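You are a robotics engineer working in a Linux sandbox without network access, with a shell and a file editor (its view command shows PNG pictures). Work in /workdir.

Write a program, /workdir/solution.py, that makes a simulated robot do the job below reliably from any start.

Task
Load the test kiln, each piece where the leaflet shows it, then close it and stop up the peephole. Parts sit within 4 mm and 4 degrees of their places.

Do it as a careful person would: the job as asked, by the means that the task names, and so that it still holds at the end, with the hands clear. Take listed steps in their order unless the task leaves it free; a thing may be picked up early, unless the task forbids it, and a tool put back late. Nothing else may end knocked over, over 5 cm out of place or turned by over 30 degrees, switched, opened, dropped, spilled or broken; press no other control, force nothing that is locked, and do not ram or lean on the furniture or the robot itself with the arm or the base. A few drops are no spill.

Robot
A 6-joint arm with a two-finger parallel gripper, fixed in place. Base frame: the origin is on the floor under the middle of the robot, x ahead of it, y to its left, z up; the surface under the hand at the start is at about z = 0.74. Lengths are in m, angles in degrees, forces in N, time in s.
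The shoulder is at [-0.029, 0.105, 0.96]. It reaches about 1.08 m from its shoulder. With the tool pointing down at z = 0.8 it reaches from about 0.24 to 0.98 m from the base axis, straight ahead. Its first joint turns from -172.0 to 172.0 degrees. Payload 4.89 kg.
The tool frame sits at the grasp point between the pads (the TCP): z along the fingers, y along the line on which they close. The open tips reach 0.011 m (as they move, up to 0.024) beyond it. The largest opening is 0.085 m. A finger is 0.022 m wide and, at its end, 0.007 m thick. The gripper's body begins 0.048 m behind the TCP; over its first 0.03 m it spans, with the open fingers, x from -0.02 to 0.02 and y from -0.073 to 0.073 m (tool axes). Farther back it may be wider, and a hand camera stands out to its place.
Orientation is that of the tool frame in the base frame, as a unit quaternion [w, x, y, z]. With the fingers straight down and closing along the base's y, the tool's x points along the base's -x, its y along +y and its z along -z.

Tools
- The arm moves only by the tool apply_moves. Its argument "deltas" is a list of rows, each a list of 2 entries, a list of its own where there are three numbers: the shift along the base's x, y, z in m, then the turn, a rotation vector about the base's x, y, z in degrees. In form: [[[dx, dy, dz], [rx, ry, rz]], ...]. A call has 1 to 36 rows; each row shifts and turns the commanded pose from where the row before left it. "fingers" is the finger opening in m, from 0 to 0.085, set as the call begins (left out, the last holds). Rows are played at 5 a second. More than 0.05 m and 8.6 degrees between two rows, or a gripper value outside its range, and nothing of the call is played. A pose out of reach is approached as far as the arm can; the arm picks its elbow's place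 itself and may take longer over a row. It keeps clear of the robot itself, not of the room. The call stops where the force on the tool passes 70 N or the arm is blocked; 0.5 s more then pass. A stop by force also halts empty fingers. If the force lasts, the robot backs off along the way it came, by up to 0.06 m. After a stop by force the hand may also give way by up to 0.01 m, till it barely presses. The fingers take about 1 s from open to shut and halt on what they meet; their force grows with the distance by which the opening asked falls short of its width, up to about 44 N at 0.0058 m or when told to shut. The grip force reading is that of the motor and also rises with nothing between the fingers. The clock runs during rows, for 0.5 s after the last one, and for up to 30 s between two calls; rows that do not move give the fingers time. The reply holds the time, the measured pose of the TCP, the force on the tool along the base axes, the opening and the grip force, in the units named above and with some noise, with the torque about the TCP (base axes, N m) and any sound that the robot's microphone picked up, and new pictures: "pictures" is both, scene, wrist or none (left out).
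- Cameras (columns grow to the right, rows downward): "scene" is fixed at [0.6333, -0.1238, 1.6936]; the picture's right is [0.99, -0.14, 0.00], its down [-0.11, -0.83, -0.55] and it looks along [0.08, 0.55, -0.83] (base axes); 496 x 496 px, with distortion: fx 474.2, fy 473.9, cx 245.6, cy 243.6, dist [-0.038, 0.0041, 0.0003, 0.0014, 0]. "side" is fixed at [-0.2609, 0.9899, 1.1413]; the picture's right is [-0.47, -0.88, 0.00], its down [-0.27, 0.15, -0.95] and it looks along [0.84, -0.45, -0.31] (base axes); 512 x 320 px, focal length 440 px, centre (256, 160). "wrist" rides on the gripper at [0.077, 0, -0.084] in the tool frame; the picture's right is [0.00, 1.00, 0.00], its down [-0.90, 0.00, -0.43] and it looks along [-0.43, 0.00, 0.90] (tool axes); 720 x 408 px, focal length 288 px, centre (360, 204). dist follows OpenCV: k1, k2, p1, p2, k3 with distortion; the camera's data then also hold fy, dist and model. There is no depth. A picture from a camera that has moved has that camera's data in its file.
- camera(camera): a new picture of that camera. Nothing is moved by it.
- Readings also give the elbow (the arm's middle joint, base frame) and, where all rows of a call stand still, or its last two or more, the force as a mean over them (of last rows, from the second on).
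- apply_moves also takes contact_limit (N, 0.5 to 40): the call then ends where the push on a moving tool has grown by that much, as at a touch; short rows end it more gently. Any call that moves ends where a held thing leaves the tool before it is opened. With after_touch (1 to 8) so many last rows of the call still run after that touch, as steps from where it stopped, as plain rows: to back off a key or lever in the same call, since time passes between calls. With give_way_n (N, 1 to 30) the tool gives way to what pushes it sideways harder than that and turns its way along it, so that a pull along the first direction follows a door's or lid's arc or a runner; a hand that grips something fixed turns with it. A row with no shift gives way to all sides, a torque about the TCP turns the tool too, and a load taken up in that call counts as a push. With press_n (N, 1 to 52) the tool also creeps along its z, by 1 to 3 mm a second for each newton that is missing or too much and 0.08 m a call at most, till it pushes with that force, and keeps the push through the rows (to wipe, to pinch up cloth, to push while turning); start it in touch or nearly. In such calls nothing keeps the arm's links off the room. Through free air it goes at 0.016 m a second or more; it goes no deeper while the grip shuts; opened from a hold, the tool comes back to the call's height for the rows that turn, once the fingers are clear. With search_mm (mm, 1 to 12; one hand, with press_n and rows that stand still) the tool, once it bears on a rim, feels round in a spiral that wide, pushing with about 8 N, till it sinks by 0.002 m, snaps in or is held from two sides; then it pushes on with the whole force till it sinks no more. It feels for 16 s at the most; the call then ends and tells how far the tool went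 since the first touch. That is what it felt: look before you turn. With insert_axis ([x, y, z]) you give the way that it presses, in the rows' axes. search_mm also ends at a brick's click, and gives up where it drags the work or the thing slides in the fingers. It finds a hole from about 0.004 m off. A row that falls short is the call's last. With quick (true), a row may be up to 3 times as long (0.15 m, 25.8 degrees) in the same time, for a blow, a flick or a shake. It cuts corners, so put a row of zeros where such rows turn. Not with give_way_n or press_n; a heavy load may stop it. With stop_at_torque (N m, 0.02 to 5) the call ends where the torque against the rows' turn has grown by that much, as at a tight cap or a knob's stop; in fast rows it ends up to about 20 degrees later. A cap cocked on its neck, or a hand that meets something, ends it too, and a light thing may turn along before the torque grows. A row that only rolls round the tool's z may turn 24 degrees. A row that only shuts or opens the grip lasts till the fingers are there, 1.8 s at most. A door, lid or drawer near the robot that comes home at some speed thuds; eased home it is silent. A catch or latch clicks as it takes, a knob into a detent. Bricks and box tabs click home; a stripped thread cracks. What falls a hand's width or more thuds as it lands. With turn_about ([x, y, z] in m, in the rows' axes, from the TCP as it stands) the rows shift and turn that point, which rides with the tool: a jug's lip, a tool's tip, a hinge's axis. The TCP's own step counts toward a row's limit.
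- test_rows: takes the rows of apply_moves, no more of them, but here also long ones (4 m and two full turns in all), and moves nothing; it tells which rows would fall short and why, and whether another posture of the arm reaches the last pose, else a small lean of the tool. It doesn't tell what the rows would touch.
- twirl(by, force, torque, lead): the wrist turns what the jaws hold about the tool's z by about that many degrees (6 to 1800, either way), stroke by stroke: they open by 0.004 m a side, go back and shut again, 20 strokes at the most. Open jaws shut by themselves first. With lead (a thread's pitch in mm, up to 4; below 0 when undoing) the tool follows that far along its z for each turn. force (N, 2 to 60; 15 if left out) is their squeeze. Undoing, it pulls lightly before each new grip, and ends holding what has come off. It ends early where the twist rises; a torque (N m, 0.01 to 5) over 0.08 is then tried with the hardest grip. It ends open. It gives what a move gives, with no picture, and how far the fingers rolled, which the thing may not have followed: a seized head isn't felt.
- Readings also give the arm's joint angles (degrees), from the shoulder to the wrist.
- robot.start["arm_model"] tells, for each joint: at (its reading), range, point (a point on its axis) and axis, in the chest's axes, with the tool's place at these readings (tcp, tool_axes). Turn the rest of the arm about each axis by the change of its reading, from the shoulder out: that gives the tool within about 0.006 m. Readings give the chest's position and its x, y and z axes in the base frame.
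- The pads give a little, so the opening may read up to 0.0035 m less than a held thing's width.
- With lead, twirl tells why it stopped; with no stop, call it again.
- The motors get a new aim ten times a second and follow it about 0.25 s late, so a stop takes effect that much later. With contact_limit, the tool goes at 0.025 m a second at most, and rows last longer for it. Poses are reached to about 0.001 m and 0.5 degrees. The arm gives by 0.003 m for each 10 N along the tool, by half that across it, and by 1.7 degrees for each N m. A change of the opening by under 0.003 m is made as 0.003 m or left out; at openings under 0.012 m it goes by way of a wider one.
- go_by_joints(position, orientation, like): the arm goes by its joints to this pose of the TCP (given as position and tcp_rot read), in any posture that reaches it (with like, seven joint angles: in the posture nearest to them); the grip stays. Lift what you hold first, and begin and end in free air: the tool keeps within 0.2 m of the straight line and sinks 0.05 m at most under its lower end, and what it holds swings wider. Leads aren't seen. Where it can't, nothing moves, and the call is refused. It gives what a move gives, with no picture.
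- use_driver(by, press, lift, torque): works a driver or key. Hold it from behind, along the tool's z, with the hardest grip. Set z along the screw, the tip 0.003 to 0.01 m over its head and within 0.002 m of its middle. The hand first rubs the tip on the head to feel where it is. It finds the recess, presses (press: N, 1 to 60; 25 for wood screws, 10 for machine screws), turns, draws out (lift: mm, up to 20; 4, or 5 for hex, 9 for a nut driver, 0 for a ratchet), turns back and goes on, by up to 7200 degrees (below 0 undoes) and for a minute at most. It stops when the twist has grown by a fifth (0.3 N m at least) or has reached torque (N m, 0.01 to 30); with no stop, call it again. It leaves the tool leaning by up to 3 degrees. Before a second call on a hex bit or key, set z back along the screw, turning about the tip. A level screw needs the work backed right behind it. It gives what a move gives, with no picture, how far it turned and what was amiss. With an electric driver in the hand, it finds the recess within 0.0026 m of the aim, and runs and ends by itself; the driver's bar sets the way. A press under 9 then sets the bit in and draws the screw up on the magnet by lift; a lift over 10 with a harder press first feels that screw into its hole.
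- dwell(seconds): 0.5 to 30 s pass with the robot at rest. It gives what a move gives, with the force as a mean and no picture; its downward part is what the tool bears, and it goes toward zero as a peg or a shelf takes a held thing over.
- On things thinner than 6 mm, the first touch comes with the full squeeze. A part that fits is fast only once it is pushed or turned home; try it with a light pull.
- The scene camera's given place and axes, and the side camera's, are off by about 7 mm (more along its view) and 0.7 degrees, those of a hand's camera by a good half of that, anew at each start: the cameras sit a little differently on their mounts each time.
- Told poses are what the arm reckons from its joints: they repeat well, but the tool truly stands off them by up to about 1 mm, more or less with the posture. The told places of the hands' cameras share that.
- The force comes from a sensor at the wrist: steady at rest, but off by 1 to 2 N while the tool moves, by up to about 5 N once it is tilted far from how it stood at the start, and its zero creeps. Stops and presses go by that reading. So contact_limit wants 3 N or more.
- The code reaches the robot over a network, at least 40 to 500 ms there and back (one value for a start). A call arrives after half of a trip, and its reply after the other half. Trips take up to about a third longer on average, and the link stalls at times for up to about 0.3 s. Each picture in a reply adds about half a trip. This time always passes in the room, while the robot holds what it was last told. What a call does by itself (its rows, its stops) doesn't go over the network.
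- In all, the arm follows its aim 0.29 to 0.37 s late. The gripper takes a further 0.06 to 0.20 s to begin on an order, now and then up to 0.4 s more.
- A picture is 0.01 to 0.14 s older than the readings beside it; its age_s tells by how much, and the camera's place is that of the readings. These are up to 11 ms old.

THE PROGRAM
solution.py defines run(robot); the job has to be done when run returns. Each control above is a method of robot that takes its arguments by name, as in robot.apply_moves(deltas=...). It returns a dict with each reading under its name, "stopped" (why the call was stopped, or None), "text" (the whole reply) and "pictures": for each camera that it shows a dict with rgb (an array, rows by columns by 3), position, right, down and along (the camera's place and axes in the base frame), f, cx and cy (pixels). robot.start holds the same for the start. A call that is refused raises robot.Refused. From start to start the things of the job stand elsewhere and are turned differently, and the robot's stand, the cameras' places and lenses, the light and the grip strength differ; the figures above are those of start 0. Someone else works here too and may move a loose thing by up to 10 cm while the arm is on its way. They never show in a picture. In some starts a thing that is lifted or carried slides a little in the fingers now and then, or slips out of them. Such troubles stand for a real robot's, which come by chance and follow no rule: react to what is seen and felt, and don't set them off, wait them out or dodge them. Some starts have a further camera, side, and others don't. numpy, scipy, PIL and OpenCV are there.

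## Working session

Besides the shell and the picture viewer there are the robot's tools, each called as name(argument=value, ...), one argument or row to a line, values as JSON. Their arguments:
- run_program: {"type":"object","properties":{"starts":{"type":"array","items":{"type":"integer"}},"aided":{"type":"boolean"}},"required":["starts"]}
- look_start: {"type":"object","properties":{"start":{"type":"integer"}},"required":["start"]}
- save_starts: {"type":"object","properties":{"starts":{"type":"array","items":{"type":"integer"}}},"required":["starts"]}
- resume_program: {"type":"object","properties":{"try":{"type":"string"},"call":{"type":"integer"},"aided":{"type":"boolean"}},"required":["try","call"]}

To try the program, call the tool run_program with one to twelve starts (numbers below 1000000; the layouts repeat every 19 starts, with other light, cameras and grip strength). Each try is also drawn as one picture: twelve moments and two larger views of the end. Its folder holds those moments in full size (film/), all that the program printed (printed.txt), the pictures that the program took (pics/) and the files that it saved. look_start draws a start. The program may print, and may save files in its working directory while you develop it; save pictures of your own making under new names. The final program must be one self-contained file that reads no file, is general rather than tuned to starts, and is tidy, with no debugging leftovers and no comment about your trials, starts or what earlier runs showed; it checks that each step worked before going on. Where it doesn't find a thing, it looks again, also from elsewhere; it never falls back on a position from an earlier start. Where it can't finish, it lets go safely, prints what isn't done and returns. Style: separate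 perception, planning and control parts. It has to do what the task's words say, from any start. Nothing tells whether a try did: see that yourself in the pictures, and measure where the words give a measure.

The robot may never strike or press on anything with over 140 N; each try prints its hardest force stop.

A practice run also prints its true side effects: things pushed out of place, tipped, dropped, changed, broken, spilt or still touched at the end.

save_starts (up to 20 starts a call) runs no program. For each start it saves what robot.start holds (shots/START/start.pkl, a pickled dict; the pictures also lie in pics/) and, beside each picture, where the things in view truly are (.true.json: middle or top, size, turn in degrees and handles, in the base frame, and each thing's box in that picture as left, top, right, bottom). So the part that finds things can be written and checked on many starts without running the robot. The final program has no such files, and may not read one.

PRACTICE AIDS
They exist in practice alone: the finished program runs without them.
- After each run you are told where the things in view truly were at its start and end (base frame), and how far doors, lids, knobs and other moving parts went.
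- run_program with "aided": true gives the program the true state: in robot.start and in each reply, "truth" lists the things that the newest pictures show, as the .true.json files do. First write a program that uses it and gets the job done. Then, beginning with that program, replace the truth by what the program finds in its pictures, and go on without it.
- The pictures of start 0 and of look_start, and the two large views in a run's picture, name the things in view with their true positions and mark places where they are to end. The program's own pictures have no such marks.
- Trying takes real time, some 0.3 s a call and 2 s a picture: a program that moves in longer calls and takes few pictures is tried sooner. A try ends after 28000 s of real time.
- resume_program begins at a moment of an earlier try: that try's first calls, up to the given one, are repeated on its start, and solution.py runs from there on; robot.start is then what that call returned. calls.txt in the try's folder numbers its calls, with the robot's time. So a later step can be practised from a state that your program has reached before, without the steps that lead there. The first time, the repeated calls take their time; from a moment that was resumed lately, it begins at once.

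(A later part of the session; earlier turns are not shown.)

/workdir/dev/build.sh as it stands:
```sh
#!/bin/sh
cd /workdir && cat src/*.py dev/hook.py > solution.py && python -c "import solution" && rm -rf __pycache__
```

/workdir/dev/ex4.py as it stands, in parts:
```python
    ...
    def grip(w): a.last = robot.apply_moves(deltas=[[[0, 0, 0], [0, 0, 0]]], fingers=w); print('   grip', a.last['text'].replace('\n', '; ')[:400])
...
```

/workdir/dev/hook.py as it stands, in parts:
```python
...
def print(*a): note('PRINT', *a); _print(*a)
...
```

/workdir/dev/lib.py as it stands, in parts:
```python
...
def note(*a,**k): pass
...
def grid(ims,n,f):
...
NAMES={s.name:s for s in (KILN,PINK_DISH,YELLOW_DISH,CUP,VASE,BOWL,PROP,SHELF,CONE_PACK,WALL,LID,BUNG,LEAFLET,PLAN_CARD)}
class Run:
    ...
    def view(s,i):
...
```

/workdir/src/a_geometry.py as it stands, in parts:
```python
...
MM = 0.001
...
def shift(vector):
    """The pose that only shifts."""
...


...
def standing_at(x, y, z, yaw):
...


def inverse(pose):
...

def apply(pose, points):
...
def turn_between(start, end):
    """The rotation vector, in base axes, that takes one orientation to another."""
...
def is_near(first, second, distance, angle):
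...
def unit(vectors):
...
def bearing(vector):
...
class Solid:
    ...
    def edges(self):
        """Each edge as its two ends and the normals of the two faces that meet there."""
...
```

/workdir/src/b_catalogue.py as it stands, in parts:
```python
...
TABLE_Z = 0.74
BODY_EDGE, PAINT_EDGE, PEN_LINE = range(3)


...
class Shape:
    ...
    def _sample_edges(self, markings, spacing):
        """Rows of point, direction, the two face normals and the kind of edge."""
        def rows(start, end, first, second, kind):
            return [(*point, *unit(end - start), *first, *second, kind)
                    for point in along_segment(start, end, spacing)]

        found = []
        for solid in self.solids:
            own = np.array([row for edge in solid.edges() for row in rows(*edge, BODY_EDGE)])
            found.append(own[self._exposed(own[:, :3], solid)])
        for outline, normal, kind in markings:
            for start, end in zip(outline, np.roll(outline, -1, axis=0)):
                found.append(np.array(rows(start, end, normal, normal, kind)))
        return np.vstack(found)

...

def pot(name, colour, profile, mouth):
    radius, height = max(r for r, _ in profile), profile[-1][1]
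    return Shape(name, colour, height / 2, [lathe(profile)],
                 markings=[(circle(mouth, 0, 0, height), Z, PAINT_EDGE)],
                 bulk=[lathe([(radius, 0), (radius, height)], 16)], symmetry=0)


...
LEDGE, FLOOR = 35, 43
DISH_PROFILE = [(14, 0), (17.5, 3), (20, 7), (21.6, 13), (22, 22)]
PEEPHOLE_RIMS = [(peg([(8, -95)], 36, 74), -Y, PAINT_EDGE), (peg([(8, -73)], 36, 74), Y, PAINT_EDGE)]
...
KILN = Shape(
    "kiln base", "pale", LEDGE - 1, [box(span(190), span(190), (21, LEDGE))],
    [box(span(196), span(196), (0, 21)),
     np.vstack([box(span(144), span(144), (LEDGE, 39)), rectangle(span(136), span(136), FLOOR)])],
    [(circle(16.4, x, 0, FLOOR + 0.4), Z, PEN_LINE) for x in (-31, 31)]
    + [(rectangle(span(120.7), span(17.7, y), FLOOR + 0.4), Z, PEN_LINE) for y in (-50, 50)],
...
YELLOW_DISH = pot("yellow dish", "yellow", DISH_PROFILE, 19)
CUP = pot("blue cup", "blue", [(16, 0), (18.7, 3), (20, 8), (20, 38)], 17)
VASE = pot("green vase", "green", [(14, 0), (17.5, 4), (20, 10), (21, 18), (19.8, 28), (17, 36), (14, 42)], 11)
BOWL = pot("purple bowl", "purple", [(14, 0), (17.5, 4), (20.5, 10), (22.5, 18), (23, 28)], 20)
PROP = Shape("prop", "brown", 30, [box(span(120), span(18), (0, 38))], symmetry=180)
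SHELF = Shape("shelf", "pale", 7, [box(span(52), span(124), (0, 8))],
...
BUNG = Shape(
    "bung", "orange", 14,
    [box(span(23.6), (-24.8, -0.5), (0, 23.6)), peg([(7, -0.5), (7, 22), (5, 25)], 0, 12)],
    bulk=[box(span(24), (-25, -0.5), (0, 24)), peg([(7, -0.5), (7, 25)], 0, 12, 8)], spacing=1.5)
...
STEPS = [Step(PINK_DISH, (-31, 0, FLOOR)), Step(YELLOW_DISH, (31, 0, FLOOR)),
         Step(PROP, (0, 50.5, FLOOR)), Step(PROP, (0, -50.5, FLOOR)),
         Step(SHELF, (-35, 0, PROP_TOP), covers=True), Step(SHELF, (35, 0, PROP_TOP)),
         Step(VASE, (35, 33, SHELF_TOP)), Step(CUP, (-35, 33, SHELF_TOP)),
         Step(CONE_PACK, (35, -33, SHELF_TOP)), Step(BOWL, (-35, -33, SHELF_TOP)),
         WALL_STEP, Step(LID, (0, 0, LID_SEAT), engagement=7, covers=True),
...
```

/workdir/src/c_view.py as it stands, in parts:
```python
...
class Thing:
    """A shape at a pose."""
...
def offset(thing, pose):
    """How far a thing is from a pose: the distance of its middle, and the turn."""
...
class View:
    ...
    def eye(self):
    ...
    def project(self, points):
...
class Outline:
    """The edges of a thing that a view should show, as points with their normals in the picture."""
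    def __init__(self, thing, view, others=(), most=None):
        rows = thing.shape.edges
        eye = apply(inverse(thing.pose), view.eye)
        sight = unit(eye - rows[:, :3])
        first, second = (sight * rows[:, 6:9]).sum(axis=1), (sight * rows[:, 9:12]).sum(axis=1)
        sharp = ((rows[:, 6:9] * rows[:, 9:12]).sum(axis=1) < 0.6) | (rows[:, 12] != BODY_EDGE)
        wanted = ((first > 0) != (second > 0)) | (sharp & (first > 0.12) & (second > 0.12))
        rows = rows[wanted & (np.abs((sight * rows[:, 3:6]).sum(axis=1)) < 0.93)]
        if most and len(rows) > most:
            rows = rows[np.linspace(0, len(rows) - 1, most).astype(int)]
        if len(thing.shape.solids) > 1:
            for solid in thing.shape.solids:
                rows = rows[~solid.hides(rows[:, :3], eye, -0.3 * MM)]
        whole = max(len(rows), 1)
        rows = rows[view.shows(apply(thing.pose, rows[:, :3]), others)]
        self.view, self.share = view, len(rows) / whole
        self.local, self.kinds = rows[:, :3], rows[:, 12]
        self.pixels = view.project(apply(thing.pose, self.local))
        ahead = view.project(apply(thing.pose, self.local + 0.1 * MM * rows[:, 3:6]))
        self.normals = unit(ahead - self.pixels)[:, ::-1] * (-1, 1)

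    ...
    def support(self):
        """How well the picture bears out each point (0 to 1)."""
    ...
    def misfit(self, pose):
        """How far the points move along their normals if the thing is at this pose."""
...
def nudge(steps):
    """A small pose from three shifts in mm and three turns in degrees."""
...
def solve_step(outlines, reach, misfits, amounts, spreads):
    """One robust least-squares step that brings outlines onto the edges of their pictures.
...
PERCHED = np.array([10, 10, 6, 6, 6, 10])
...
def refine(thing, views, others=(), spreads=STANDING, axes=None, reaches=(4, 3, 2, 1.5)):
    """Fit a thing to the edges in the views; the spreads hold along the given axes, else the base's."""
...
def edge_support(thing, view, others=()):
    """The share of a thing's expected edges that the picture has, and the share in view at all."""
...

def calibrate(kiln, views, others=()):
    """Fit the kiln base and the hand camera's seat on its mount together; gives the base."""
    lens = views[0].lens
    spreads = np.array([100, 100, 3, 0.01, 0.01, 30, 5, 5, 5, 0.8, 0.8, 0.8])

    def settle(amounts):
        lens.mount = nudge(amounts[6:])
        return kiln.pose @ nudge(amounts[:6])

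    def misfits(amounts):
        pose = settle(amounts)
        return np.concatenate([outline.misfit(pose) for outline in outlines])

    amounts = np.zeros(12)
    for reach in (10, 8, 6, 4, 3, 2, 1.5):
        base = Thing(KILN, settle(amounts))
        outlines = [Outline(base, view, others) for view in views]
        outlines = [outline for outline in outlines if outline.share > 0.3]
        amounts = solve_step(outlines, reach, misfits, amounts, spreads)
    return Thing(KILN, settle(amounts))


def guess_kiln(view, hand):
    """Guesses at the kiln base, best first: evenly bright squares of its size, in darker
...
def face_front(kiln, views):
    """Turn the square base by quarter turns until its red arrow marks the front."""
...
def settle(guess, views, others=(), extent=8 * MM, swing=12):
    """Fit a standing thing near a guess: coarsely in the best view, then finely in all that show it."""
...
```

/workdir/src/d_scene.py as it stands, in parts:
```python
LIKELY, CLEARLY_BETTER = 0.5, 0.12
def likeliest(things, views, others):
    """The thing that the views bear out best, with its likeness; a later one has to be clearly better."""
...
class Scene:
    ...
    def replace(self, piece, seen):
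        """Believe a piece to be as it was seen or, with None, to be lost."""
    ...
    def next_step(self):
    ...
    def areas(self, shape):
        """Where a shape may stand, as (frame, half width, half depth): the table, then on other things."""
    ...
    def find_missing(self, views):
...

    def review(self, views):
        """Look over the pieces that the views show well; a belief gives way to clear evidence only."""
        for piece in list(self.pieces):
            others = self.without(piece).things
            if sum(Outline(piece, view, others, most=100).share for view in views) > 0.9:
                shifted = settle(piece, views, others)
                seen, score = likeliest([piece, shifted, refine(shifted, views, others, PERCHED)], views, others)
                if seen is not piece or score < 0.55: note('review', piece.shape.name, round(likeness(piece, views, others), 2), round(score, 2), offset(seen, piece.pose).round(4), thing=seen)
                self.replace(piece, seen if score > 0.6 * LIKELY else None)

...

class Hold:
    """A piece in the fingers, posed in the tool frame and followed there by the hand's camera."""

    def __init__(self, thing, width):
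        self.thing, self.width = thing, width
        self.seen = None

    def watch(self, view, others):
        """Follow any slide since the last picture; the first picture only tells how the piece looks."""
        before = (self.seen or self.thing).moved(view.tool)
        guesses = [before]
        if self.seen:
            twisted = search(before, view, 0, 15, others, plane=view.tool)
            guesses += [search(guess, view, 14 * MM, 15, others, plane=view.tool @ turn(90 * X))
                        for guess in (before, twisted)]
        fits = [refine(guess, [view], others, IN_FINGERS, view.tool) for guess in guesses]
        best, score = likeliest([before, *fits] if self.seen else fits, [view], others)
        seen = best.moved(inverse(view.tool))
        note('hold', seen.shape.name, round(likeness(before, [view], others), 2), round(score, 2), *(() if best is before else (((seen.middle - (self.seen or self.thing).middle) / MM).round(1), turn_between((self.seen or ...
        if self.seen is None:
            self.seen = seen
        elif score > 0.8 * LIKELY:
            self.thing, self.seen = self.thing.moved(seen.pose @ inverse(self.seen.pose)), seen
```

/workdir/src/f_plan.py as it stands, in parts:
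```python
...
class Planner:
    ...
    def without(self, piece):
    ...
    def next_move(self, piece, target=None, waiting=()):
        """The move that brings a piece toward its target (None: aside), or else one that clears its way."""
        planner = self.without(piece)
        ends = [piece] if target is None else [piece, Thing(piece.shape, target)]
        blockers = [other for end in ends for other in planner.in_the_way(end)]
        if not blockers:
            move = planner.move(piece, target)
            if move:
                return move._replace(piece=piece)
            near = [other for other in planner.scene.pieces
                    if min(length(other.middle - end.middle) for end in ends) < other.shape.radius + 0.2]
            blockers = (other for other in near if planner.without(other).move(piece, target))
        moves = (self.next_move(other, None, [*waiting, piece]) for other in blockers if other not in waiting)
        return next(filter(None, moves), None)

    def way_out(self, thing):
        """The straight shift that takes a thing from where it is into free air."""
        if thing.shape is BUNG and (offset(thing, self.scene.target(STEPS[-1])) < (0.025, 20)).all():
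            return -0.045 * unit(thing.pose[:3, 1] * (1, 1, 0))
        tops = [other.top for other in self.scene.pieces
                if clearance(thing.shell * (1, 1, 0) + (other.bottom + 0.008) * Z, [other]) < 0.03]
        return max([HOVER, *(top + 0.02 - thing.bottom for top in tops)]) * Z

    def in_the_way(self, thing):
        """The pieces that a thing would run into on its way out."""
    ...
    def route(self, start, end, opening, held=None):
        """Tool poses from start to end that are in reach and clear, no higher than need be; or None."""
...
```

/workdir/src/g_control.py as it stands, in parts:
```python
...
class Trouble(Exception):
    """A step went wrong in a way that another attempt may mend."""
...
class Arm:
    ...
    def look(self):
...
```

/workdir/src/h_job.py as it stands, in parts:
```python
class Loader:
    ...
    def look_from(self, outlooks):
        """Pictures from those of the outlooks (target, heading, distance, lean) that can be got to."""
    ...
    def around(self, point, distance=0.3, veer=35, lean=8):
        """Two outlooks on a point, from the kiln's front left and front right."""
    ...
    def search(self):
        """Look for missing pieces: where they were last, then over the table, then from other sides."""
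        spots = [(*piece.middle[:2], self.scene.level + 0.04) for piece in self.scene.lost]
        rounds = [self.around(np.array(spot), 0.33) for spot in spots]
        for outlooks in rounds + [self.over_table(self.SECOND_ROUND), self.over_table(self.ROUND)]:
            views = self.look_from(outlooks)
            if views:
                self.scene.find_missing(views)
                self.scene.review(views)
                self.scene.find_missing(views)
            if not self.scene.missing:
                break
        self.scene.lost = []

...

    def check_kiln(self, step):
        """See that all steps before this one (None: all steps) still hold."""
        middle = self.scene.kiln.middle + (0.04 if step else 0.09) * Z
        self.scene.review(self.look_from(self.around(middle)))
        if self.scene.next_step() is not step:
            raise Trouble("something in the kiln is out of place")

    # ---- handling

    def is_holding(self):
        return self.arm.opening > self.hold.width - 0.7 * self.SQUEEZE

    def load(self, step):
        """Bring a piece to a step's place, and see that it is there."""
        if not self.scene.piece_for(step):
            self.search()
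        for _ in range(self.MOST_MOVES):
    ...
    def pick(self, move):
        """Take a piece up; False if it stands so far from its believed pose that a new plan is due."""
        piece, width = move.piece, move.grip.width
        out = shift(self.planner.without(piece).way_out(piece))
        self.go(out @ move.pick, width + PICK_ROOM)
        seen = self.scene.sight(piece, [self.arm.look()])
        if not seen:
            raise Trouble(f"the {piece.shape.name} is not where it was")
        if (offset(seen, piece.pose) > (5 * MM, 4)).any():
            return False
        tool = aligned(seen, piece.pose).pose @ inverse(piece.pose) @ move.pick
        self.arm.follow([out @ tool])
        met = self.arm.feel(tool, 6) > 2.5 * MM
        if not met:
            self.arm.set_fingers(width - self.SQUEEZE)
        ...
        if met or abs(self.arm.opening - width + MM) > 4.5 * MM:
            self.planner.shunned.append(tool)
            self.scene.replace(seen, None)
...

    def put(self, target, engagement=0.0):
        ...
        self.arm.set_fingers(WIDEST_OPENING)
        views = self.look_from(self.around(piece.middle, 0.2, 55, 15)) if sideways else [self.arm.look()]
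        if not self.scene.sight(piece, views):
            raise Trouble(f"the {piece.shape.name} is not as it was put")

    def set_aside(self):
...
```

```bash
cd /workdir && grep -n -B6 -A12 "no clear way" runs/014_start3/notes.txt | cut -c1-170; cat > dev/t15.py <<'E'
exec(open('/workdir/dev/lib.py').read())
R=Run('014_start3');print(R.start['arm_model']['range'])
for c in R.calls[212:224]: print(c[0],len(c[2].get('deltas',[])),{k:v for k,v in c[2].items() if k!='deltas'},np.round(c[3]['position'],3),c[3].get('joint angles'))
E
python dev/t15.py
```

```text
102-210 p57 review shelf 0.36 0.36 [0. 0.]
103-210 p57 review purple bowl 0.54 0.54 [0. 0.]
104-210 p57 move wall section 12.4 2.5 [ 62.  75.  25. 127.  76. 155.] relay
105-212 p58 sight wall section 0.82 [0.0012 0.1853]
106-216 p58 grip 21.9 27.5 [-0.4, -0.1, 0.7] [ 0.4 -0.5  0.2]
107-217 p59 hold wall section 0.55 0.72 [-0.3 -0.2  0.6] [-0.2  0.  -0.1] 
108:218 p59 PRINT wall section: there is no clear way
109-222 p60 hold wall section 0.5 0.72 [-0.3 -0.5  0.9] [ 0.4 -0.   0.2] SLID
110-225 p60 touch 0.5 [-2.2, -0.5, -2.4] 21.9 [-0.3 -0.   0.5]
111-229 p61 sight wall section 0.79 [0.0008 0.019 ]
112-233 p63 review prop 0.64 0.79 [2.0000e-04 1.3844e+00]
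113-233 p63 review shelf 0.43 0.43 [0. 0.]
114-233 p63 move wall section 7.9 0.2 [ 57.  69.  26.  95.  80. -93.] relay
115-235 p64 sight wall section 0.77 [0.0007 0.1678]
116-239 p64 grip 21.9 27.2 [-0.3, -0.2, 0.2] [-0.2 -0.2 -0.8]
117-240 p65 hold wall section 0.42 0.7 [ 0.2 -0.4 -0.7] [0.2 0.2 0. ] 
118-247 p66 hold wall section 0.36 0.71 [-0.2  0.3  1.3] [-0.8 -0.1 -0.1] SLID
119-250 p66 touch -0.6 [-0.6, -0.8, -5.1] 21.9 [-0.1  0.5 -0.6]
120-254 p67 sight wall section 0.77 [0.0004 0.0205]
[[-170.0, 170.0], [-95.0, 112.0], [0.0, 0.0], [2.0, 164.0], [-66.0, 273.0], [-170.0, 170.0], [-175.0, 175.0]]
213 1 {} [0.351 0.97  0.909] [62.5, 72.6, 0.0, 19.5, 119.4, 76.5, 155.2]
214 14 {'contact_limit': 6} [0.351 0.97  0.844] [62.4, 74.9, 0.0, 24.4, 126.7, 76.5, 155.1]
215 5 {'contact_limit': 6} [0.351 0.969 0.84 ] [62.4, 75.1, 0.0, 24.6, 127.0, 76.5, 155.1]
216 4 {'fingers': 0.013999999999999999} [0.351 0.969 0.84 ] [62.4, 75.1, 0.0, 24.7, 127.1, 76.5, 155.2]
217 1 {'pictures': 'wrist'} [0.351 0.969 0.84 ] [62.4, 75.1, 0.0, 24.6, 127.0, 76.5, 155.2]
218 6 {} [0.351 0.969 0.91 ] [62.4, 72.4, 0.0, 19.7, 119.2, 76.4, 155.3]
219 11 {} [0.392 0.836 0.909] [52.1, 66.7, 0.0, 23.2, 84.9, 60.9, 80.6]
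220 1 {} [0.393 0.839 0.909] [52.0, 66.7, 0.0, 23.6, 85.9, 60.1, 80.4]
221 1 {} [0.392 0.838 0.909] [52.0, 66.6, 0.0, 23.7, 85.6, 60.1, 80.4]
222 1 {'pictures': 'wrist'} [0.392 0.838 0.909] [52.0, 66.6, 0.0, 23.7, 85.6, 60.2, 80.4]
223 1 {} [0.392 0.838 0.909] [51.9, 66.4, 0.0, 24.2, 86.0, 60.0, 80.3]
224 14 {'contact_limit': 5} [0.392 0.839 0.844] [52.0, 68.1, 0.0, 30.4, 94.0, 60.0, 80.3]
```

```bash
cd /workdir && python - <<'E'
import re
def sub(f,a,b):
    s=open(f).read();assert s.count(a)==1,(f,a,s.count(a));open(f,'w').write(s.replace(a,b))
# planner: a move must have a route
sub('src/f_plan.py','''            move = planner.move(piece, target)
            if move:
                return move._replace(piece=piece)
''','''            for _ in range(6):
                move = planner.move(piece, target)
                if not move:
                    break
                if planner.has_route(piece, move):
                    return move._replace(piece=piece)
                planner.shunned += [move.pick, move.target @ move.grip.tool]
''')
sub('src/f_plan.py','''    def way_out(self, thing):''','''    def has_route(self, piece, move):
        start = shift(self.way_out(piece)) @ move.pick
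        end = shift(self.way_out(Thing(piece.shape, move.target))) @ move.target @ move.grip.tool
        return bool(self.route(start, end, move.grip.width, Thing(piece.shape, inverse(move.grip.tool))))

    def way_out(self, thing):''')
# pots
sub('src/b_catalogue.py','(21.6, 13), (22, 22)]','(21.6, 13), (22.3, 22), (21.8, 22.5)]')
sub('src/b_catalogue.py','[(16, 0), (18.7, 3), (20, 8), (20, 38)], 17)','[(16, 0), (18.7, 3), (20.3, 8), (20.3, 37.5), (19.8, 38)], 17)')
sub('src/b_catalogue.py','''VASE = pot("green vase", "green", [(14, 0), (17.5, 4), (20, 10), (21, 18), (19.8, 28), (17, 36), (14, 42)], 11)''','''VASE = pot("green vase", "green",
           [(14, 0), (17.5, 4), (20, 10), (21, 18), (19.8, 28), (17, 36), (14.4, 41.2), (13.2, 42)], 11)''')
sub('src/b_catalogue.py','[(14, 0), (17.5, 4), (20.5, 10), (22.5, 18), (23, 28)], 20)','[(14, 0), (17.5, 4), (20.5, 10), (22.3, 18), (23.1, 27.5), (22.4, 28.2)], 20.5)')
# calibrate
sub('src/c_view.py','''    def settle(amounts):
        lens.mount = nudge(amounts[6:])
        return kiln.pose @ nudge(amounts[:6])

    def misfits(amounts):
        pose = settle(amounts)
        return np.concatenate([outline.misfit(pose) for outline in outlines])

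    amounts = np.zeros(12)
    for reach in (10, 8, 6, 4, 3, 2, 1.5):
        base = Thing(KILN, settle(amounts))
        outlines = [Outline(base, view, others) for view in views]
        outlines = [outline for outline in outlines if outline.share > 0.3]
        amounts = solve_step(outlines, reach, misfits, amounts, spreads)
    return Thing(KILN, settle(amounts))
''','''    def adopt(amounts):
        lens.mount = nudge(amounts[6:])
        return Thing(KILN, kiln.pose @ nudge(amounts[:6]))

    def misfits(amounts):
        pose = adopt(amounts).pose
        return np.concatenate([outline.misfit(pose) for outline in outlines])

    amounts = np.zeros(12)
    views = [view for view in views if Outline(kiln, view).share > 0.3]
    for reach in (5, 4, 3, 2, 1.5):
        base = adopt(amounts)
        outlines = [Outline(base if amounts.any() else settle(base, [view], (), 0.025, 2), view) for view in views]
        amounts = solve_step(outlines, reach, misfits, amounts, spreads)
    return adopt(amounts)
''')
sub('src/c_view.py','def calibrate(kiln, views, others=()):','def calibrate(kiln, views):')
E
cat > dev/t16.py <<'E'
exec(open('/workdir/dev/lib.py').read())
for run in sys.argv[1:]:
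    R=Run(run);V=[R.view(i) for i in range(11)];m=R.mount.copy();R.lens.mount=np.eye(4);t0=time.time()
    k=face_front(guess_kiln(V[0],V[0].tool[:3,3])[0],V[:1])
    k=calibrate(k,V[:5]);print(run,[round(edge_support(k,v)[0],2) for v in V[:5]],(R.lens.mount[:3,3]/MM).round(1),turn_between(np.eye(4),R.lens.mount).round(2))
    k=calibrate(k,V);print('   ',[round(edge_support(k,v)[0],2) for v in V],(R.lens.mount[:3,3]/MM).round(1),turn_between(np.eye(4),R.lens.mount).round(2),'was',(m[:3,3]/MM).round(1),turn_between(np.eye(4),m).round(2),((k.pose-R.scene[0].pose)[:3,3]/MM).round(1),round(time.time()-t0,1))
E
export OMP_NUM_THREADS=1 OPENBLAS_NUM_THREADS=1; python dev/t16.py 014_start0 014_start3 014_start9 014_start10; ls runs
```

```text
014_start0 [0.81, 0.88, 0.86, 0.91, 0.9] [-2.2  0.8  5.2] [-0.21  0.12  0.11]
    [0.81, 0.85, 0.85, 0.92, 0.9, 0.67, 0.77, 0.78, 0.77, 0.76, 0.79] [-2.1  0.7  6.5] [-0.15  0.09  0.15] was [-2.1  0.7  6.5] [-0.15  0.09  0.15] [ 0.  0. -0.] 4.1
014_start3 [0.8, 0.93, 0.88, 0.91, 0.92] [ 0.5 -5.4 -5.3] [ 0.5  -0.46  0.73]
    [0.75, 0.93, 0.86, 0.9, 0.91, 0.75, 0.78, 0.8, 0.8, 0.59, 0.79] [-0.6 -4.8 -4.1] [ 0.69 -0.17  0.43] was [-0.6 -4.8 -4.2] [ 0.68 -0.17  0.42] [ 0.   0.  -0.1] 3.6
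014_start9 [0.78, 0.89, 0.88, 0.87, 0.9] [  3.1   0.1 -11.3] [0.11 0.37 0.12]
    [0.77, 0.88, 0.87, 0.87, 0.89, 0.74, 0.73, 0.79, 0.75, 0.69, 0.76] [  3.9   0.3 -11.1] [0.15 0.2  0.14] was [  3.9   0.3 -11.1] [0.15 0.2  0.14] [ 0. -0. -0.] 3.6
014_start10 [0.82, 0.92, 0.87, 0.93, 0.91] [-1.8  2.1  2.4] [ 0.3  -0.13 -0.74]
    [0.81, 0.92, 0.87, 0.93, 0.9, 0.73, 0.78, 0.78, 0.8, 0.73, 0.8] [-1.8  2.1  2.9] [ 0.32 -0.29 -0.14] was [-1.8  2.1  2.9] [ 0.32 -0.29 -0.14] [ 0. -0.  0.] 3.7
002_start0
003_start7
004_start7
005_start14
006_start14
007_start0
007_start1
007_start10
007_start11
007_start2
007_start3
007_start4
007_start5
007_start6
007_start7
007_start8
007_start9
008_start5
009_start5
010_start0
010_start1
010_start2
010_start3
010_start4
010_start6
010_start7
010_start8
011_start3
012_start3
013_start3
014_start0
014_start10
014_start3
014_start9
```

```bash
cd /workdir && sed -i 's/spreads = np.array(\[100, 100, 3, 0.01, 0.01, 30, 5, 5, 5, 0.8, 0.8, 0.8\])/spreads = np.array([100, 100, 3, 0.01, 0.01, 30, 5, 5, 9, 0.8, 0.8, 0.8])/' src/c_view.py; export OMP_NUM_THREADS=1 OPENBLAS_NUM_THREADS=1; cat > dev/t17.py <<'E'
exec(open('/workdir/dev/lib.py').read())
import collections
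E=collections.defaultdict(list)
for run in sys.argv[1:]:
    R=Run(run)
    for n in R.notes:
        if n[3] and n[2].startswith('sight') and NAMES[n[3][0]].symmetry==0:
            t=Thing(NAMES[n[3][0]],n[3][1]);v=R.view(n[1]);t=refine(t,[v]);o=Outline(t,v)
            if not len(o.local): continue
            s=o.support()
            if s.mean()<.3: continue
            eye=apply(inverse(t.pose),v.eye);far=o.local[:,:2]@eye[:2]<0;m=o.kinds==PAINT_EDGE
            E[t.shape.name].append([s.mean(),s[~m].mean(),s[m&~far].mean(),s[m&far].mean(),m.mean()])
for k,v in E.items(): v=np.array(v);print(k,len(v),'all/body/near/far/share med',np.nanmedian(v,0).round(2),'min',np.nanmin(v,0).round(2))
E
python dev/t17.py 014_start0 014_start3 014_start9 014_start10 010_start{0,1,2,3,4,6,7,8} 2>/dev/null
```

```text
pink dish 28 all/body/near/far/share med [0.84 0.76 0.95 0.96 0.46] min [0.74 0.55 0.8  0.7  0.44]
yellow dish 25 all/body/near/far/share med [0.86 0.81 0.93 0.97 0.46] min [0.75 0.59 0.82 0.93 0.46]
green vase 35 all/body/near/far/share med [0.82 0.74 0.97 0.93 0.43] min [0.56 0.65 0.22 0.53 0.37]
blue cup 29 all/body/near/far/share med [0.86 0.81 0.93 0.98 0.39] min [0.79 0.68 0.79 0.95 0.39]
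purple bowl 28 all/body/near/far/share med [0.66 0.74 0.76 0.39 0.46] min [0.53 0.61 0.64 0.11 0.4 ]
```

```bash
cd /workdir && export OMP_NUM_THREADS=1 OPENBLAS_NUM_THREADS=1; cat > dev/t18.py <<'E'
exec(open('/workdir/dev/lib.py').read())
ims=[];S=[]
for run in sys.argv[1:]:
    R=Run(run)
    for n in R.notes:
        if n[3] and n[2].startswith('sight') and n[3][0]=='purple bowl':
            t=Thing(BOWL,n[3][1]);v=R.view(n[1]);t=refine(t,[v]);S.append((t,v))
for t,v in S[:4]:
    c=v.project(t.middle);k=3.0;M=np.array([[-k,0,150+k*(c[0]-.5)],[0,-k,150+k*(c[1]-.5)]]);ims.append(cv2.warpAffine((v.image*1.5).clip(0,255).astype(np.uint8),M,(300,300),flags=cv2.INTER_CUBIC))
grid(ims,4,'view/a.png')
for z in (28.2,27,26,24):
  out=[]
  for r in (17,18,19,19.5,20,20.5,21,21.5):
    sh=pot('x','purple',[(14, 0), (17.5, 4), (20.5, 10), (22.3, 18), (23.1, 27.5), (22.4, 28.2)],r);sh.edges[sh.edges[:,12]==PAINT_EDGE,2]=z*MM;a=[]
    for t,v in S:
        o=Outline(Thing(sh,t.pose),v);s=o.support();eye=apply(inverse(t.pose),v.eye);far=o.local[:,:2]@eye[:2]<0;m=o.kinds==PAINT_EDGE;a.append((s[m&~far].mean(),s[m&far].mean()))
    out.append(f'{r}:{np.mean(a,0).round(2)}')
  print(z,*out)
E
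python dev/t18.py 014_start0 014_start3 014_start9 014_start10
```

```text
28.2 17:[0.12 0.24] 18:[0.21 0.38] 19:[0.25 0.35] 19.5:[0.34 0.27] 20:[0.58 0.28] 20.5:[0.75 0.33] 21:[0.63 0.33] 21.5:[0.32 0.31]
27 17:[0.14 0.23] 18:[0.17 0.32] 19:[0.32 0.42] 19.5:[0.56 0.33] 20:[0.72 0.26] 20.5:[0.64 0.28] 21:[0.42 0.35] 21.5:[0.26 0.35]
26 17:[0.15 0.24] 18:[0.15 0.28] 19:[0.45 0.42] 19.5:[0.69 0.38] 20:[0.7  0.29] 20.5:[0.49 0.25] 21:[0.31 0.31] 21.5:[0.36 0.37]
24 17:[0.18 0.24] 18:[0.18 0.24] 19:[0.67 0.37] 19.5:[0.72 0.41] 20:[0.5  0.38] 20.5:[0.33 0.32] 21:[0.41 0.26] 21.5:[0.57 0.3 ]
```

View /workdir/view/a.png

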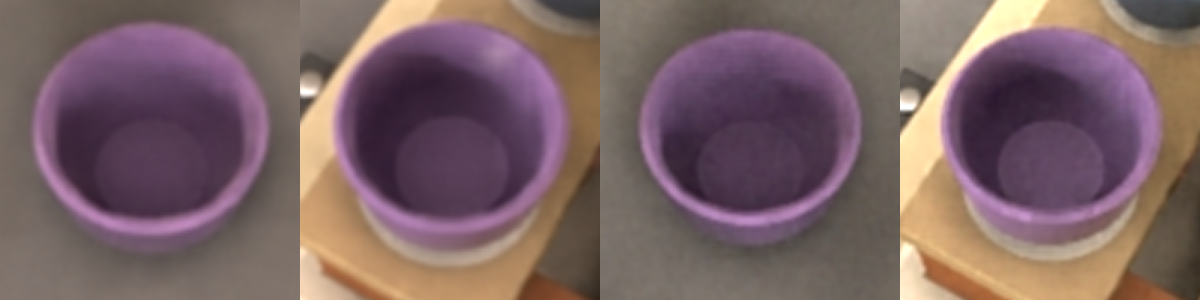

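```bash
cd /workdir && cat > dev/ed.py <<'E'
def sub(f,a,b):
    f='/workdir/src/'+f;import glob;f=glob.glob(f+'*')[0]
    s=open(f).read();assert s.count(a)==1,(f,a,s.count(a));open(f,'w').write(s.replace(a,b))
def between(f,a,b,new):
    import glob;f=glob.glob('/workdir/src/'+f+'*')[0];s=open(f).read();assert s.count(a)==1,(f,a,s.count(a));i=s.index(a);j=s.index(b,i) if b else len(s);open(f,'w').write(s[:i]+new+s[j:])
E
python - <<'E'
exec(open('/workdir/dev/ed.py').read())
sub('b','BODY_EDGE, PAINT_EDGE, PEN_LINE = range(3)\n','BODY_EDGE, PAINT_EDGE, PEN_LINE, ROUND_LIP = range(4)  # a round lip shows only where it hides the inside\n')
sub('b','''                found.append(np.array(rows(start, end, normal, normal, kind)))''','''                second = np.cross(normal, unit(end - start)) if kind == ROUND_LIP else normal
                found.append(np.array(rows(start, end, normal, second, kind)))''')
sub('b','def pot(name, colour, profile, mouth):','def pot(name, colour, profile, mouth, lip=PAINT_EDGE):')
sub('b','height), Z, PAINT_EDGE)],','height), Z, lip)],')
sub('b','''BOWL = pot("purple bowl", "purple", [(14, 0), (17.5, 4), (20.5, 10), (22.3, 18), (23.1, 27.5), (22.4, 28.2)], 20.5)''','''BOWL = pot("purple bowl", "purple",
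           [(14, 0), (17.5, 4), (20.5, 10), (22.3, 18), (23.1, 27.5), (22.4, 28.2)], 20.5, ROUND_LIP)''')
sub('c','''        sharp = ((rows[:, 6:9] * rows[:, 9:12]).sum(axis=1) < 0.6) | (rows[:, 12] != BODY_EDGE)
''','''        sharp = np.where(rows[:, 12] == BODY_EDGE, (rows[:, 6:9] * rows[:, 9:12]).sum(axis=1) < 0.6,
                         rows[:, 12] != ROUND_LIP)
''')
between('d','    def review(self, views):','class Hold:','''    def upright(self, piece):
        """The piece as it would stand on the nearest level that can bear it."""
        levels = [frame[2, 3] for frame, _, _ in self.without(piece).areas(piece.shape)]
        level = min(levels, key=lambda z: abs(z - piece.bottom))
        return Thing(piece.shape, standing_at(*piece.pose[:2, 3], level, bearing(piece.pose[:, 0])))

    def doubts(self, piece, views):
        """Whether views that show a piece speak against its believed pose."""
        others = self.without(piece).things
        views = [view for view in views if Outline(piece, view, others, most=100).share > 0.4]
        seen, score = likeliest([piece, settle(piece, views, others)], views, others) if views else (piece, 1)
        note('doubt?', piece.shape.name, len(views), round(score, 2), offset(seen, piece.pose).round(4), thing=seen)
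        return score < LIKELY or (offset(seen, piece.pose) > (1.5 * MM, 1.5)).any()

    def sight(self, piece, views, least=LIKELY):
        """Measure a piece anew near its believed pose; gives it as it is seen, or None."""
        others = self.without(piece).things
        fits = [settle(self.upright(piece), views, others)]
        if not is_near(self.upright(piece).pose, piece.pose, MM, 1):
            fits.append(settle(piece, views, others))
        if len(views) > 1:
            fits += [refine(fit, views, others, PERCHED) for fit in fits]
        seen, score = likeliest(fits, views, others)
        note('sight', piece.shape.name, round(score, 2), offset(seen, piece.pose).round(4), *(['fit%d' % fits.index(seen)] if seen is not fits[0] else []), thing=seen)
        seen = seen if score > least else None
        self.replace(piece, seen)
        return seen


''')
sub('h','''                self.scene.find_missing(views)
                self.scene.review(views)
                self.scene.find_missing(views)
''','''                self.scene.find_missing(views)
''')
between('h','    def check_kiln(self, step):','    # ---- handling','''    def check_kiln(self, step):
        """See that the steps before this one (None: all steps) still hold, as far as they lie open."""
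        views = self.look_from(self.around(self.scene.kiln.middle + (0.04 if step else 0.09) * Z))
        for piece in filter(None, map(self.scene.placed, STEPS)):
            if not self.planner.without(piece).in_the_way(piece) and self.scene.doubts(piece, views):
                self.inspect(piece, 0.5 * LIKELY)
        if self.scene.next_step() is not step:
            raise Trouble("something in the kiln is out of place")

    def inspect(self, piece, least=LIKELY):
        """Measure a piece from two near outlooks; gives it as it is seen, or None."""
        veer, lean = (55, 15) if piece.shape is BUNG else (60, 0)
        views = self.look_from(self.around(piece.middle, 0.18 + piece.shape.radius, veer, lean))
        return self.scene.sight(piece, views, least) if views else piece

''')
sub('h','''        if (offset(seen, piece.pose) > (5 * MM, 4)).any():
            return False
''','''        if (offset(seen, piece.pose) > (5 * MM, 4)).any() or self.scene.next_step() is not step:
            return False
''')
sub('h','''        piece, width = move.piece, move.grip.width
''','''        piece, width, step = move.piece, move.grip.width, self.scene.next_step()
''')
sub('h','''        views = self.look_from(self.around(piece.middle, 0.2, 55, 15)) if sideways else [self.arm.look()]
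        if not self.scene.sight(piece, views):
            raise Trouble(f"the {piece.shape.name} is not as it was put")
''','''        if not (self.inspect(piece) if sideways else self.scene.sight(piece, [self.arm.look()])):
            raise Trouble(f"the {piece.shape.name} is not as it was put")
''')
E
sh dev/build.sh
```

```text
(no output)
```

run_program(
  starts=[0,3,9,10],
)

```text
start 0: the program ran to its end; ended at 639 s after 271 calls; force stops 0; side effects: none; picture: runs/015_start0/film.png
truly, at the start (base frame, m): kiln prop middle [0.279, 0.694, 0.759], turned -51.0 degrees; kiln shelf middle [0.428, 0.6, 0.744], turned -33.0 degrees; kiln prop middle [0.294, 0.756, 0.759], turned -37.0 degrees; kiln shelf middle [0.559, 0.717, 0.744], turned -69.0 degrees; pink unfired dish middle [0.462, 0.508, 0.751], turned 83.0 degrees; yellow unfired dish middle [0.915, 0.125, 0.751], turned -119.0 degrees; blue unfired cup middle [0.666, 0.334, 0.759], turned 7.0 degrees; green unfired vase middle [0.6, 0.371, 0.761], turned -79.0 degrees; purple unfired bowl middle [0.796, 0.455, 0.754], turned 132.0 degrees; witness cone pack middle [0.755, 0.244, 0.758], turned 66.0 degrees; kiln wall section middle [0.459, 0.925, 0.795], turned 78.0 degrees; kiln lid middle [0.937, 0.351, 0.766], turned 155.0 degrees; peephole bung middle [0.836, 0.231, 0.752], turned 45.0 degrees
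truly, at the end (base frame, m): kiln prop middle [0.679, 0.595, 0.802], turned 135.0 degrees; kiln shelf middle [0.668, 0.535, 0.825], turned -45.0 degrees; kiln prop middle [0.607, 0.524, 0.802], turned 135.0 degrees; kiln shelf middle [0.618, 0.584, 0.825], turned -45.0 degrees; pink unfired dish middle [0.622, 0.581, 0.794], turned 112.0 degrees; yellow unfired dish middle [0.665, 0.537, 0.794], turned -144.0 degrees; blue unfired cup middle [0.642, 0.607, 0.849], turned -2.0 degrees; green unfired vase middle [0.692, 0.558, 0.851], turned -51.0 degrees; purple unfired bowl middle [0.595, 0.561, 0.844], turned 132.0 degrees; witness cone pack middle [0.646, 0.512, 0.848], turned 135.0 degrees; kiln wall section middle [0.643, 0.56, 0.83], turned -45.0 degrees; kiln lid middle [0.643, 0.559, 0.904], turned 135.0 degrees; peephole bung middle [0.6, 0.467, 0.848], turned -45.0 degrees; test kiln leaflet middle [0.83, 0.756, 0.873], turned -49.0 degrees
The kiln is loaded and closed, and the peephole is stopped.

start 3: the program ran to its end; ended at 723 s after 305 calls; force stops 0; side effects: none; picture: runs/015_start3/film.png
truly, at the start (base frame, m): kiln prop middle [0.247, 0.756, 0.759], turned 121.0 degrees; kiln shelf middle [0.365, 0.702, 0.744], turned -53.0 degrees; kiln prop middle [0.278, 0.861, 0.759], turned 125.0 degrees; kiln shelf middle [0.431, 0.617, 0.744], turned -17.0 degrees; pink unfired dish middle [0.521, 0.42, 0.751], turned 78.0 degrees; yellow unfired dish middle [0.591, 0.346, 0.751], turned -9.0 degrees; blue unfired cup middle [0.684, 0.305, 0.759], turned 160.0 degrees; green unfired vase middle [0.779, 0.499, 0.761], turned 84.0 degrees; purple unfired bowl middle [0.654, 0.413, 0.754], turned 135.0 degrees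; witness cone pack middle [0.861, 0.142, 0.758], turned -23.0 degrees; kiln wall section middle [0.435, 0.973, 0.795], turned 90.0 degrees; kiln lid middle [0.901, 0.368, 0.766], turned -45.0 degrees; peephole bung middle [0.813, 0.267, 0.752], turned -142.0 degrees
truly, at the end (base frame, m): kiln prop middle [0.644, 0.63, 0.802], turned -45.0 degrees; kiln shelf middle [0.633, 0.57, 0.825], turned -45.0 degrees; kiln prop middle [0.573, 0.559, 0.802], turned -45.0 degrees; kiln shelf middle [0.584, 0.619, 0.825], turned -45.0 degrees; pink unfired dish middle [0.586, 0.616, 0.794], turned 113.0 degrees; yellow unfired dish middle [0.63, 0.572, 0.794], turned -56.0 degrees; blue unfired cup middle [0.607, 0.642, 0.849], turned 115.0 degrees; green unfired vase middle [0.656, 0.593, 0.851], turned 106.0 degrees; purple unfired bowl middle [0.56, 0.595, 0.844], turned -132.0 degrees; witness cone pack middle [0.609, 0.545, 0.848], turned -45.0 degrees; kiln wall section middle [0.609, 0.594, 0.83], turned -44.0 degrees; kiln lid middle [0.609, 0.592, 0.904], turned -45.0 degrees; peephole bung middle [0.565, 0.5, 0.848], turned -44.0 degrees; test kiln leaflet middle [0.838, 0.813, 0.873], turned -50.0 degrees
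shelf: the fingers met something
The kiln is loaded and closed, and the peephole is stopped.

start 9: the program ran to its end; ended at 711 s after 285 calls; force stops 0; side effects: none; picture: runs/015_start9/film.png
truly, at the start (base frame, m): kiln prop middle [0.424, 0.741, 0.759], turned -60.0 degrees; kiln shelf middle [0.335, 0.682, 0.744], turned 130.0 degrees; kiln prop middle [0.248, 0.754, 0.759], turned -67.0 degrees; kiln shelf middle [0.524, 0.447, 0.744], turned 35.0 degrees; pink unfired dish middle [0.607, 0.371, 0.751], turned 152.0 degrees; yellow unfired dish middle [0.714, 0.309, 0.751], turned 79.0 degrees; blue unfired cup middle [0.775, 0.165, 0.759], turned -88.0 degrees; green unfired vase middle [0.699, 0.428, 0.761], turned -43.0 degrees; purple unfired bowl middle [0.788, 0.623, 0.754], turned -122.0 degrees; witness cone pack middle [0.764, 0.513, 0.758], turned -143.0 degrees; kiln wall section middle [0.493, 0.932, 0.795], turned 56.0 degrees; kiln lid middle [0.892, 0.378, 0.766], turned 150.0 degrees; peephole bung middle [0.732, 0.218, 0.752], turned 99.0 degrees
truly, at the end (base frame, m): kiln prop middle [0.643, 0.631, 0.802], turned 135.0 degrees; kiln shelf middle [0.632, 0.57, 0.825], turned 135.0 degrees; kiln prop middle [0.572, 0.56, 0.802], turned 135.0 degrees; kiln shelf middle [0.583, 0.619, 0.825], turned 135.0 degrees; pink unfired dish middle [0.587, 0.617, 0.794], turned -134.0 degrees; yellow unfired dish middle [0.63, 0.572, 0.794], turned 15.0 degrees; blue unfired cup middle [0.607, 0.643, 0.849], turned -74.0 degrees; green unfired vase middle [0.656, 0.593, 0.851], turned -12.0 degrees; purple unfired bowl middle [0.56, 0.596, 0.844], turned -177.0 degrees; kiln wall section middle [0.608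, 0.594, 0.83], turned -45.0 degrees; kiln lid middle [0.607, 0.594, 0.904], turned 135.0 degrees; peephole bung middle [0.566, 0.501, 0.848], turned -45.0 degrees; test kiln leaflet middle [0.849, 0.799, 0.873], turned -42.0 degrees
The kiln is loaded and closed, and the peephole is stopped.

start 10: the program ran to its end; ended at 655 s after 285 calls; force stops 0; side effects: none; picture: runs/015_start10/film.png
truly, at the start (base frame, m): kiln prop middle [0.112, 0.722, 0.759], turned 120.0 degrees; kiln shelf middle [0.253, 0.609, 0.744], turned -28.0 degrees; kiln prop middle [0.181, 0.763, 0.759], turned -39.0 degrees; kiln shelf middle [0.343, 0.55, 0.744], turned 118.0 degrees; pink unfired dish middle [0.476, 0.362, 0.751], turned -5.0 degrees; yellow unfired dish middle [0.701, 0.172, 0.751], turned -59.0 degrees; blue unfired cup middle [0.726, 0.459, 0.759], turned -80.0 degrees; green unfired vase middle [0.426, 0.434, 0.761], turned 103.0 degrees; purple unfired bowl middle [0.566, 0.281, 0.754], turned 98.0 degrees; witness cone pack middle [0.64, 0.233, 0.758], turned 65.0 degrees; kiln wall section middle [0.316, 0.865, 0.795], turned 155.0 degrees; kiln lid middle [0.825, 0.331, 0.766], turned 127.0 degrees; peephole bung middle [0.761, 0.075, 0.752], turned 145.0 degrees
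truly, at the end (base frame, m): kiln prop middle [0.502, 0.488, 0.802], turned -45.0 degrees; kiln shelf middle [0.561, 0.498, 0.825], turned -45.0 degrees; kiln prop middle [0.573, 0.559, 0.802], turned -45.0 degrees; kiln shelf middle [0.512, 0.547, 0.825], turned 135.0 degrees; pink unfired dish middle [0.515, 0.545, 0.794], turned -32.0 degrees; yellow unfired dish middle [0.559, 0.502, 0.794], turned -78.0 degrees; blue unfired cup middle [0.535, 0.572, 0.849], turned -136.0 degrees; green unfired vase middle [0.585, 0.522, 0.851], turned 90.0 degrees; purple unfired bowl middle [0.489, 0.524, 0.844], turned 177.0 degrees; witness cone pack middle [0.539, 0.475, 0.848], turned 135.0 degrees; kiln wall section middle [0.539, 0.523, 0.83], turned -45.0 degrees; kiln lid middle [0.538, 0.522, 0.904], turned 135.0 degrees; peephole bung middle [0.495, 0.43, 0.848], turned -45.0 degrees; test kiln leaflet middle [0.723, 0.717, 0.873], turned -45.0 degrees
prop: the fingers met something
The kiln is loaded and closed, and the peephole is stopped.
```

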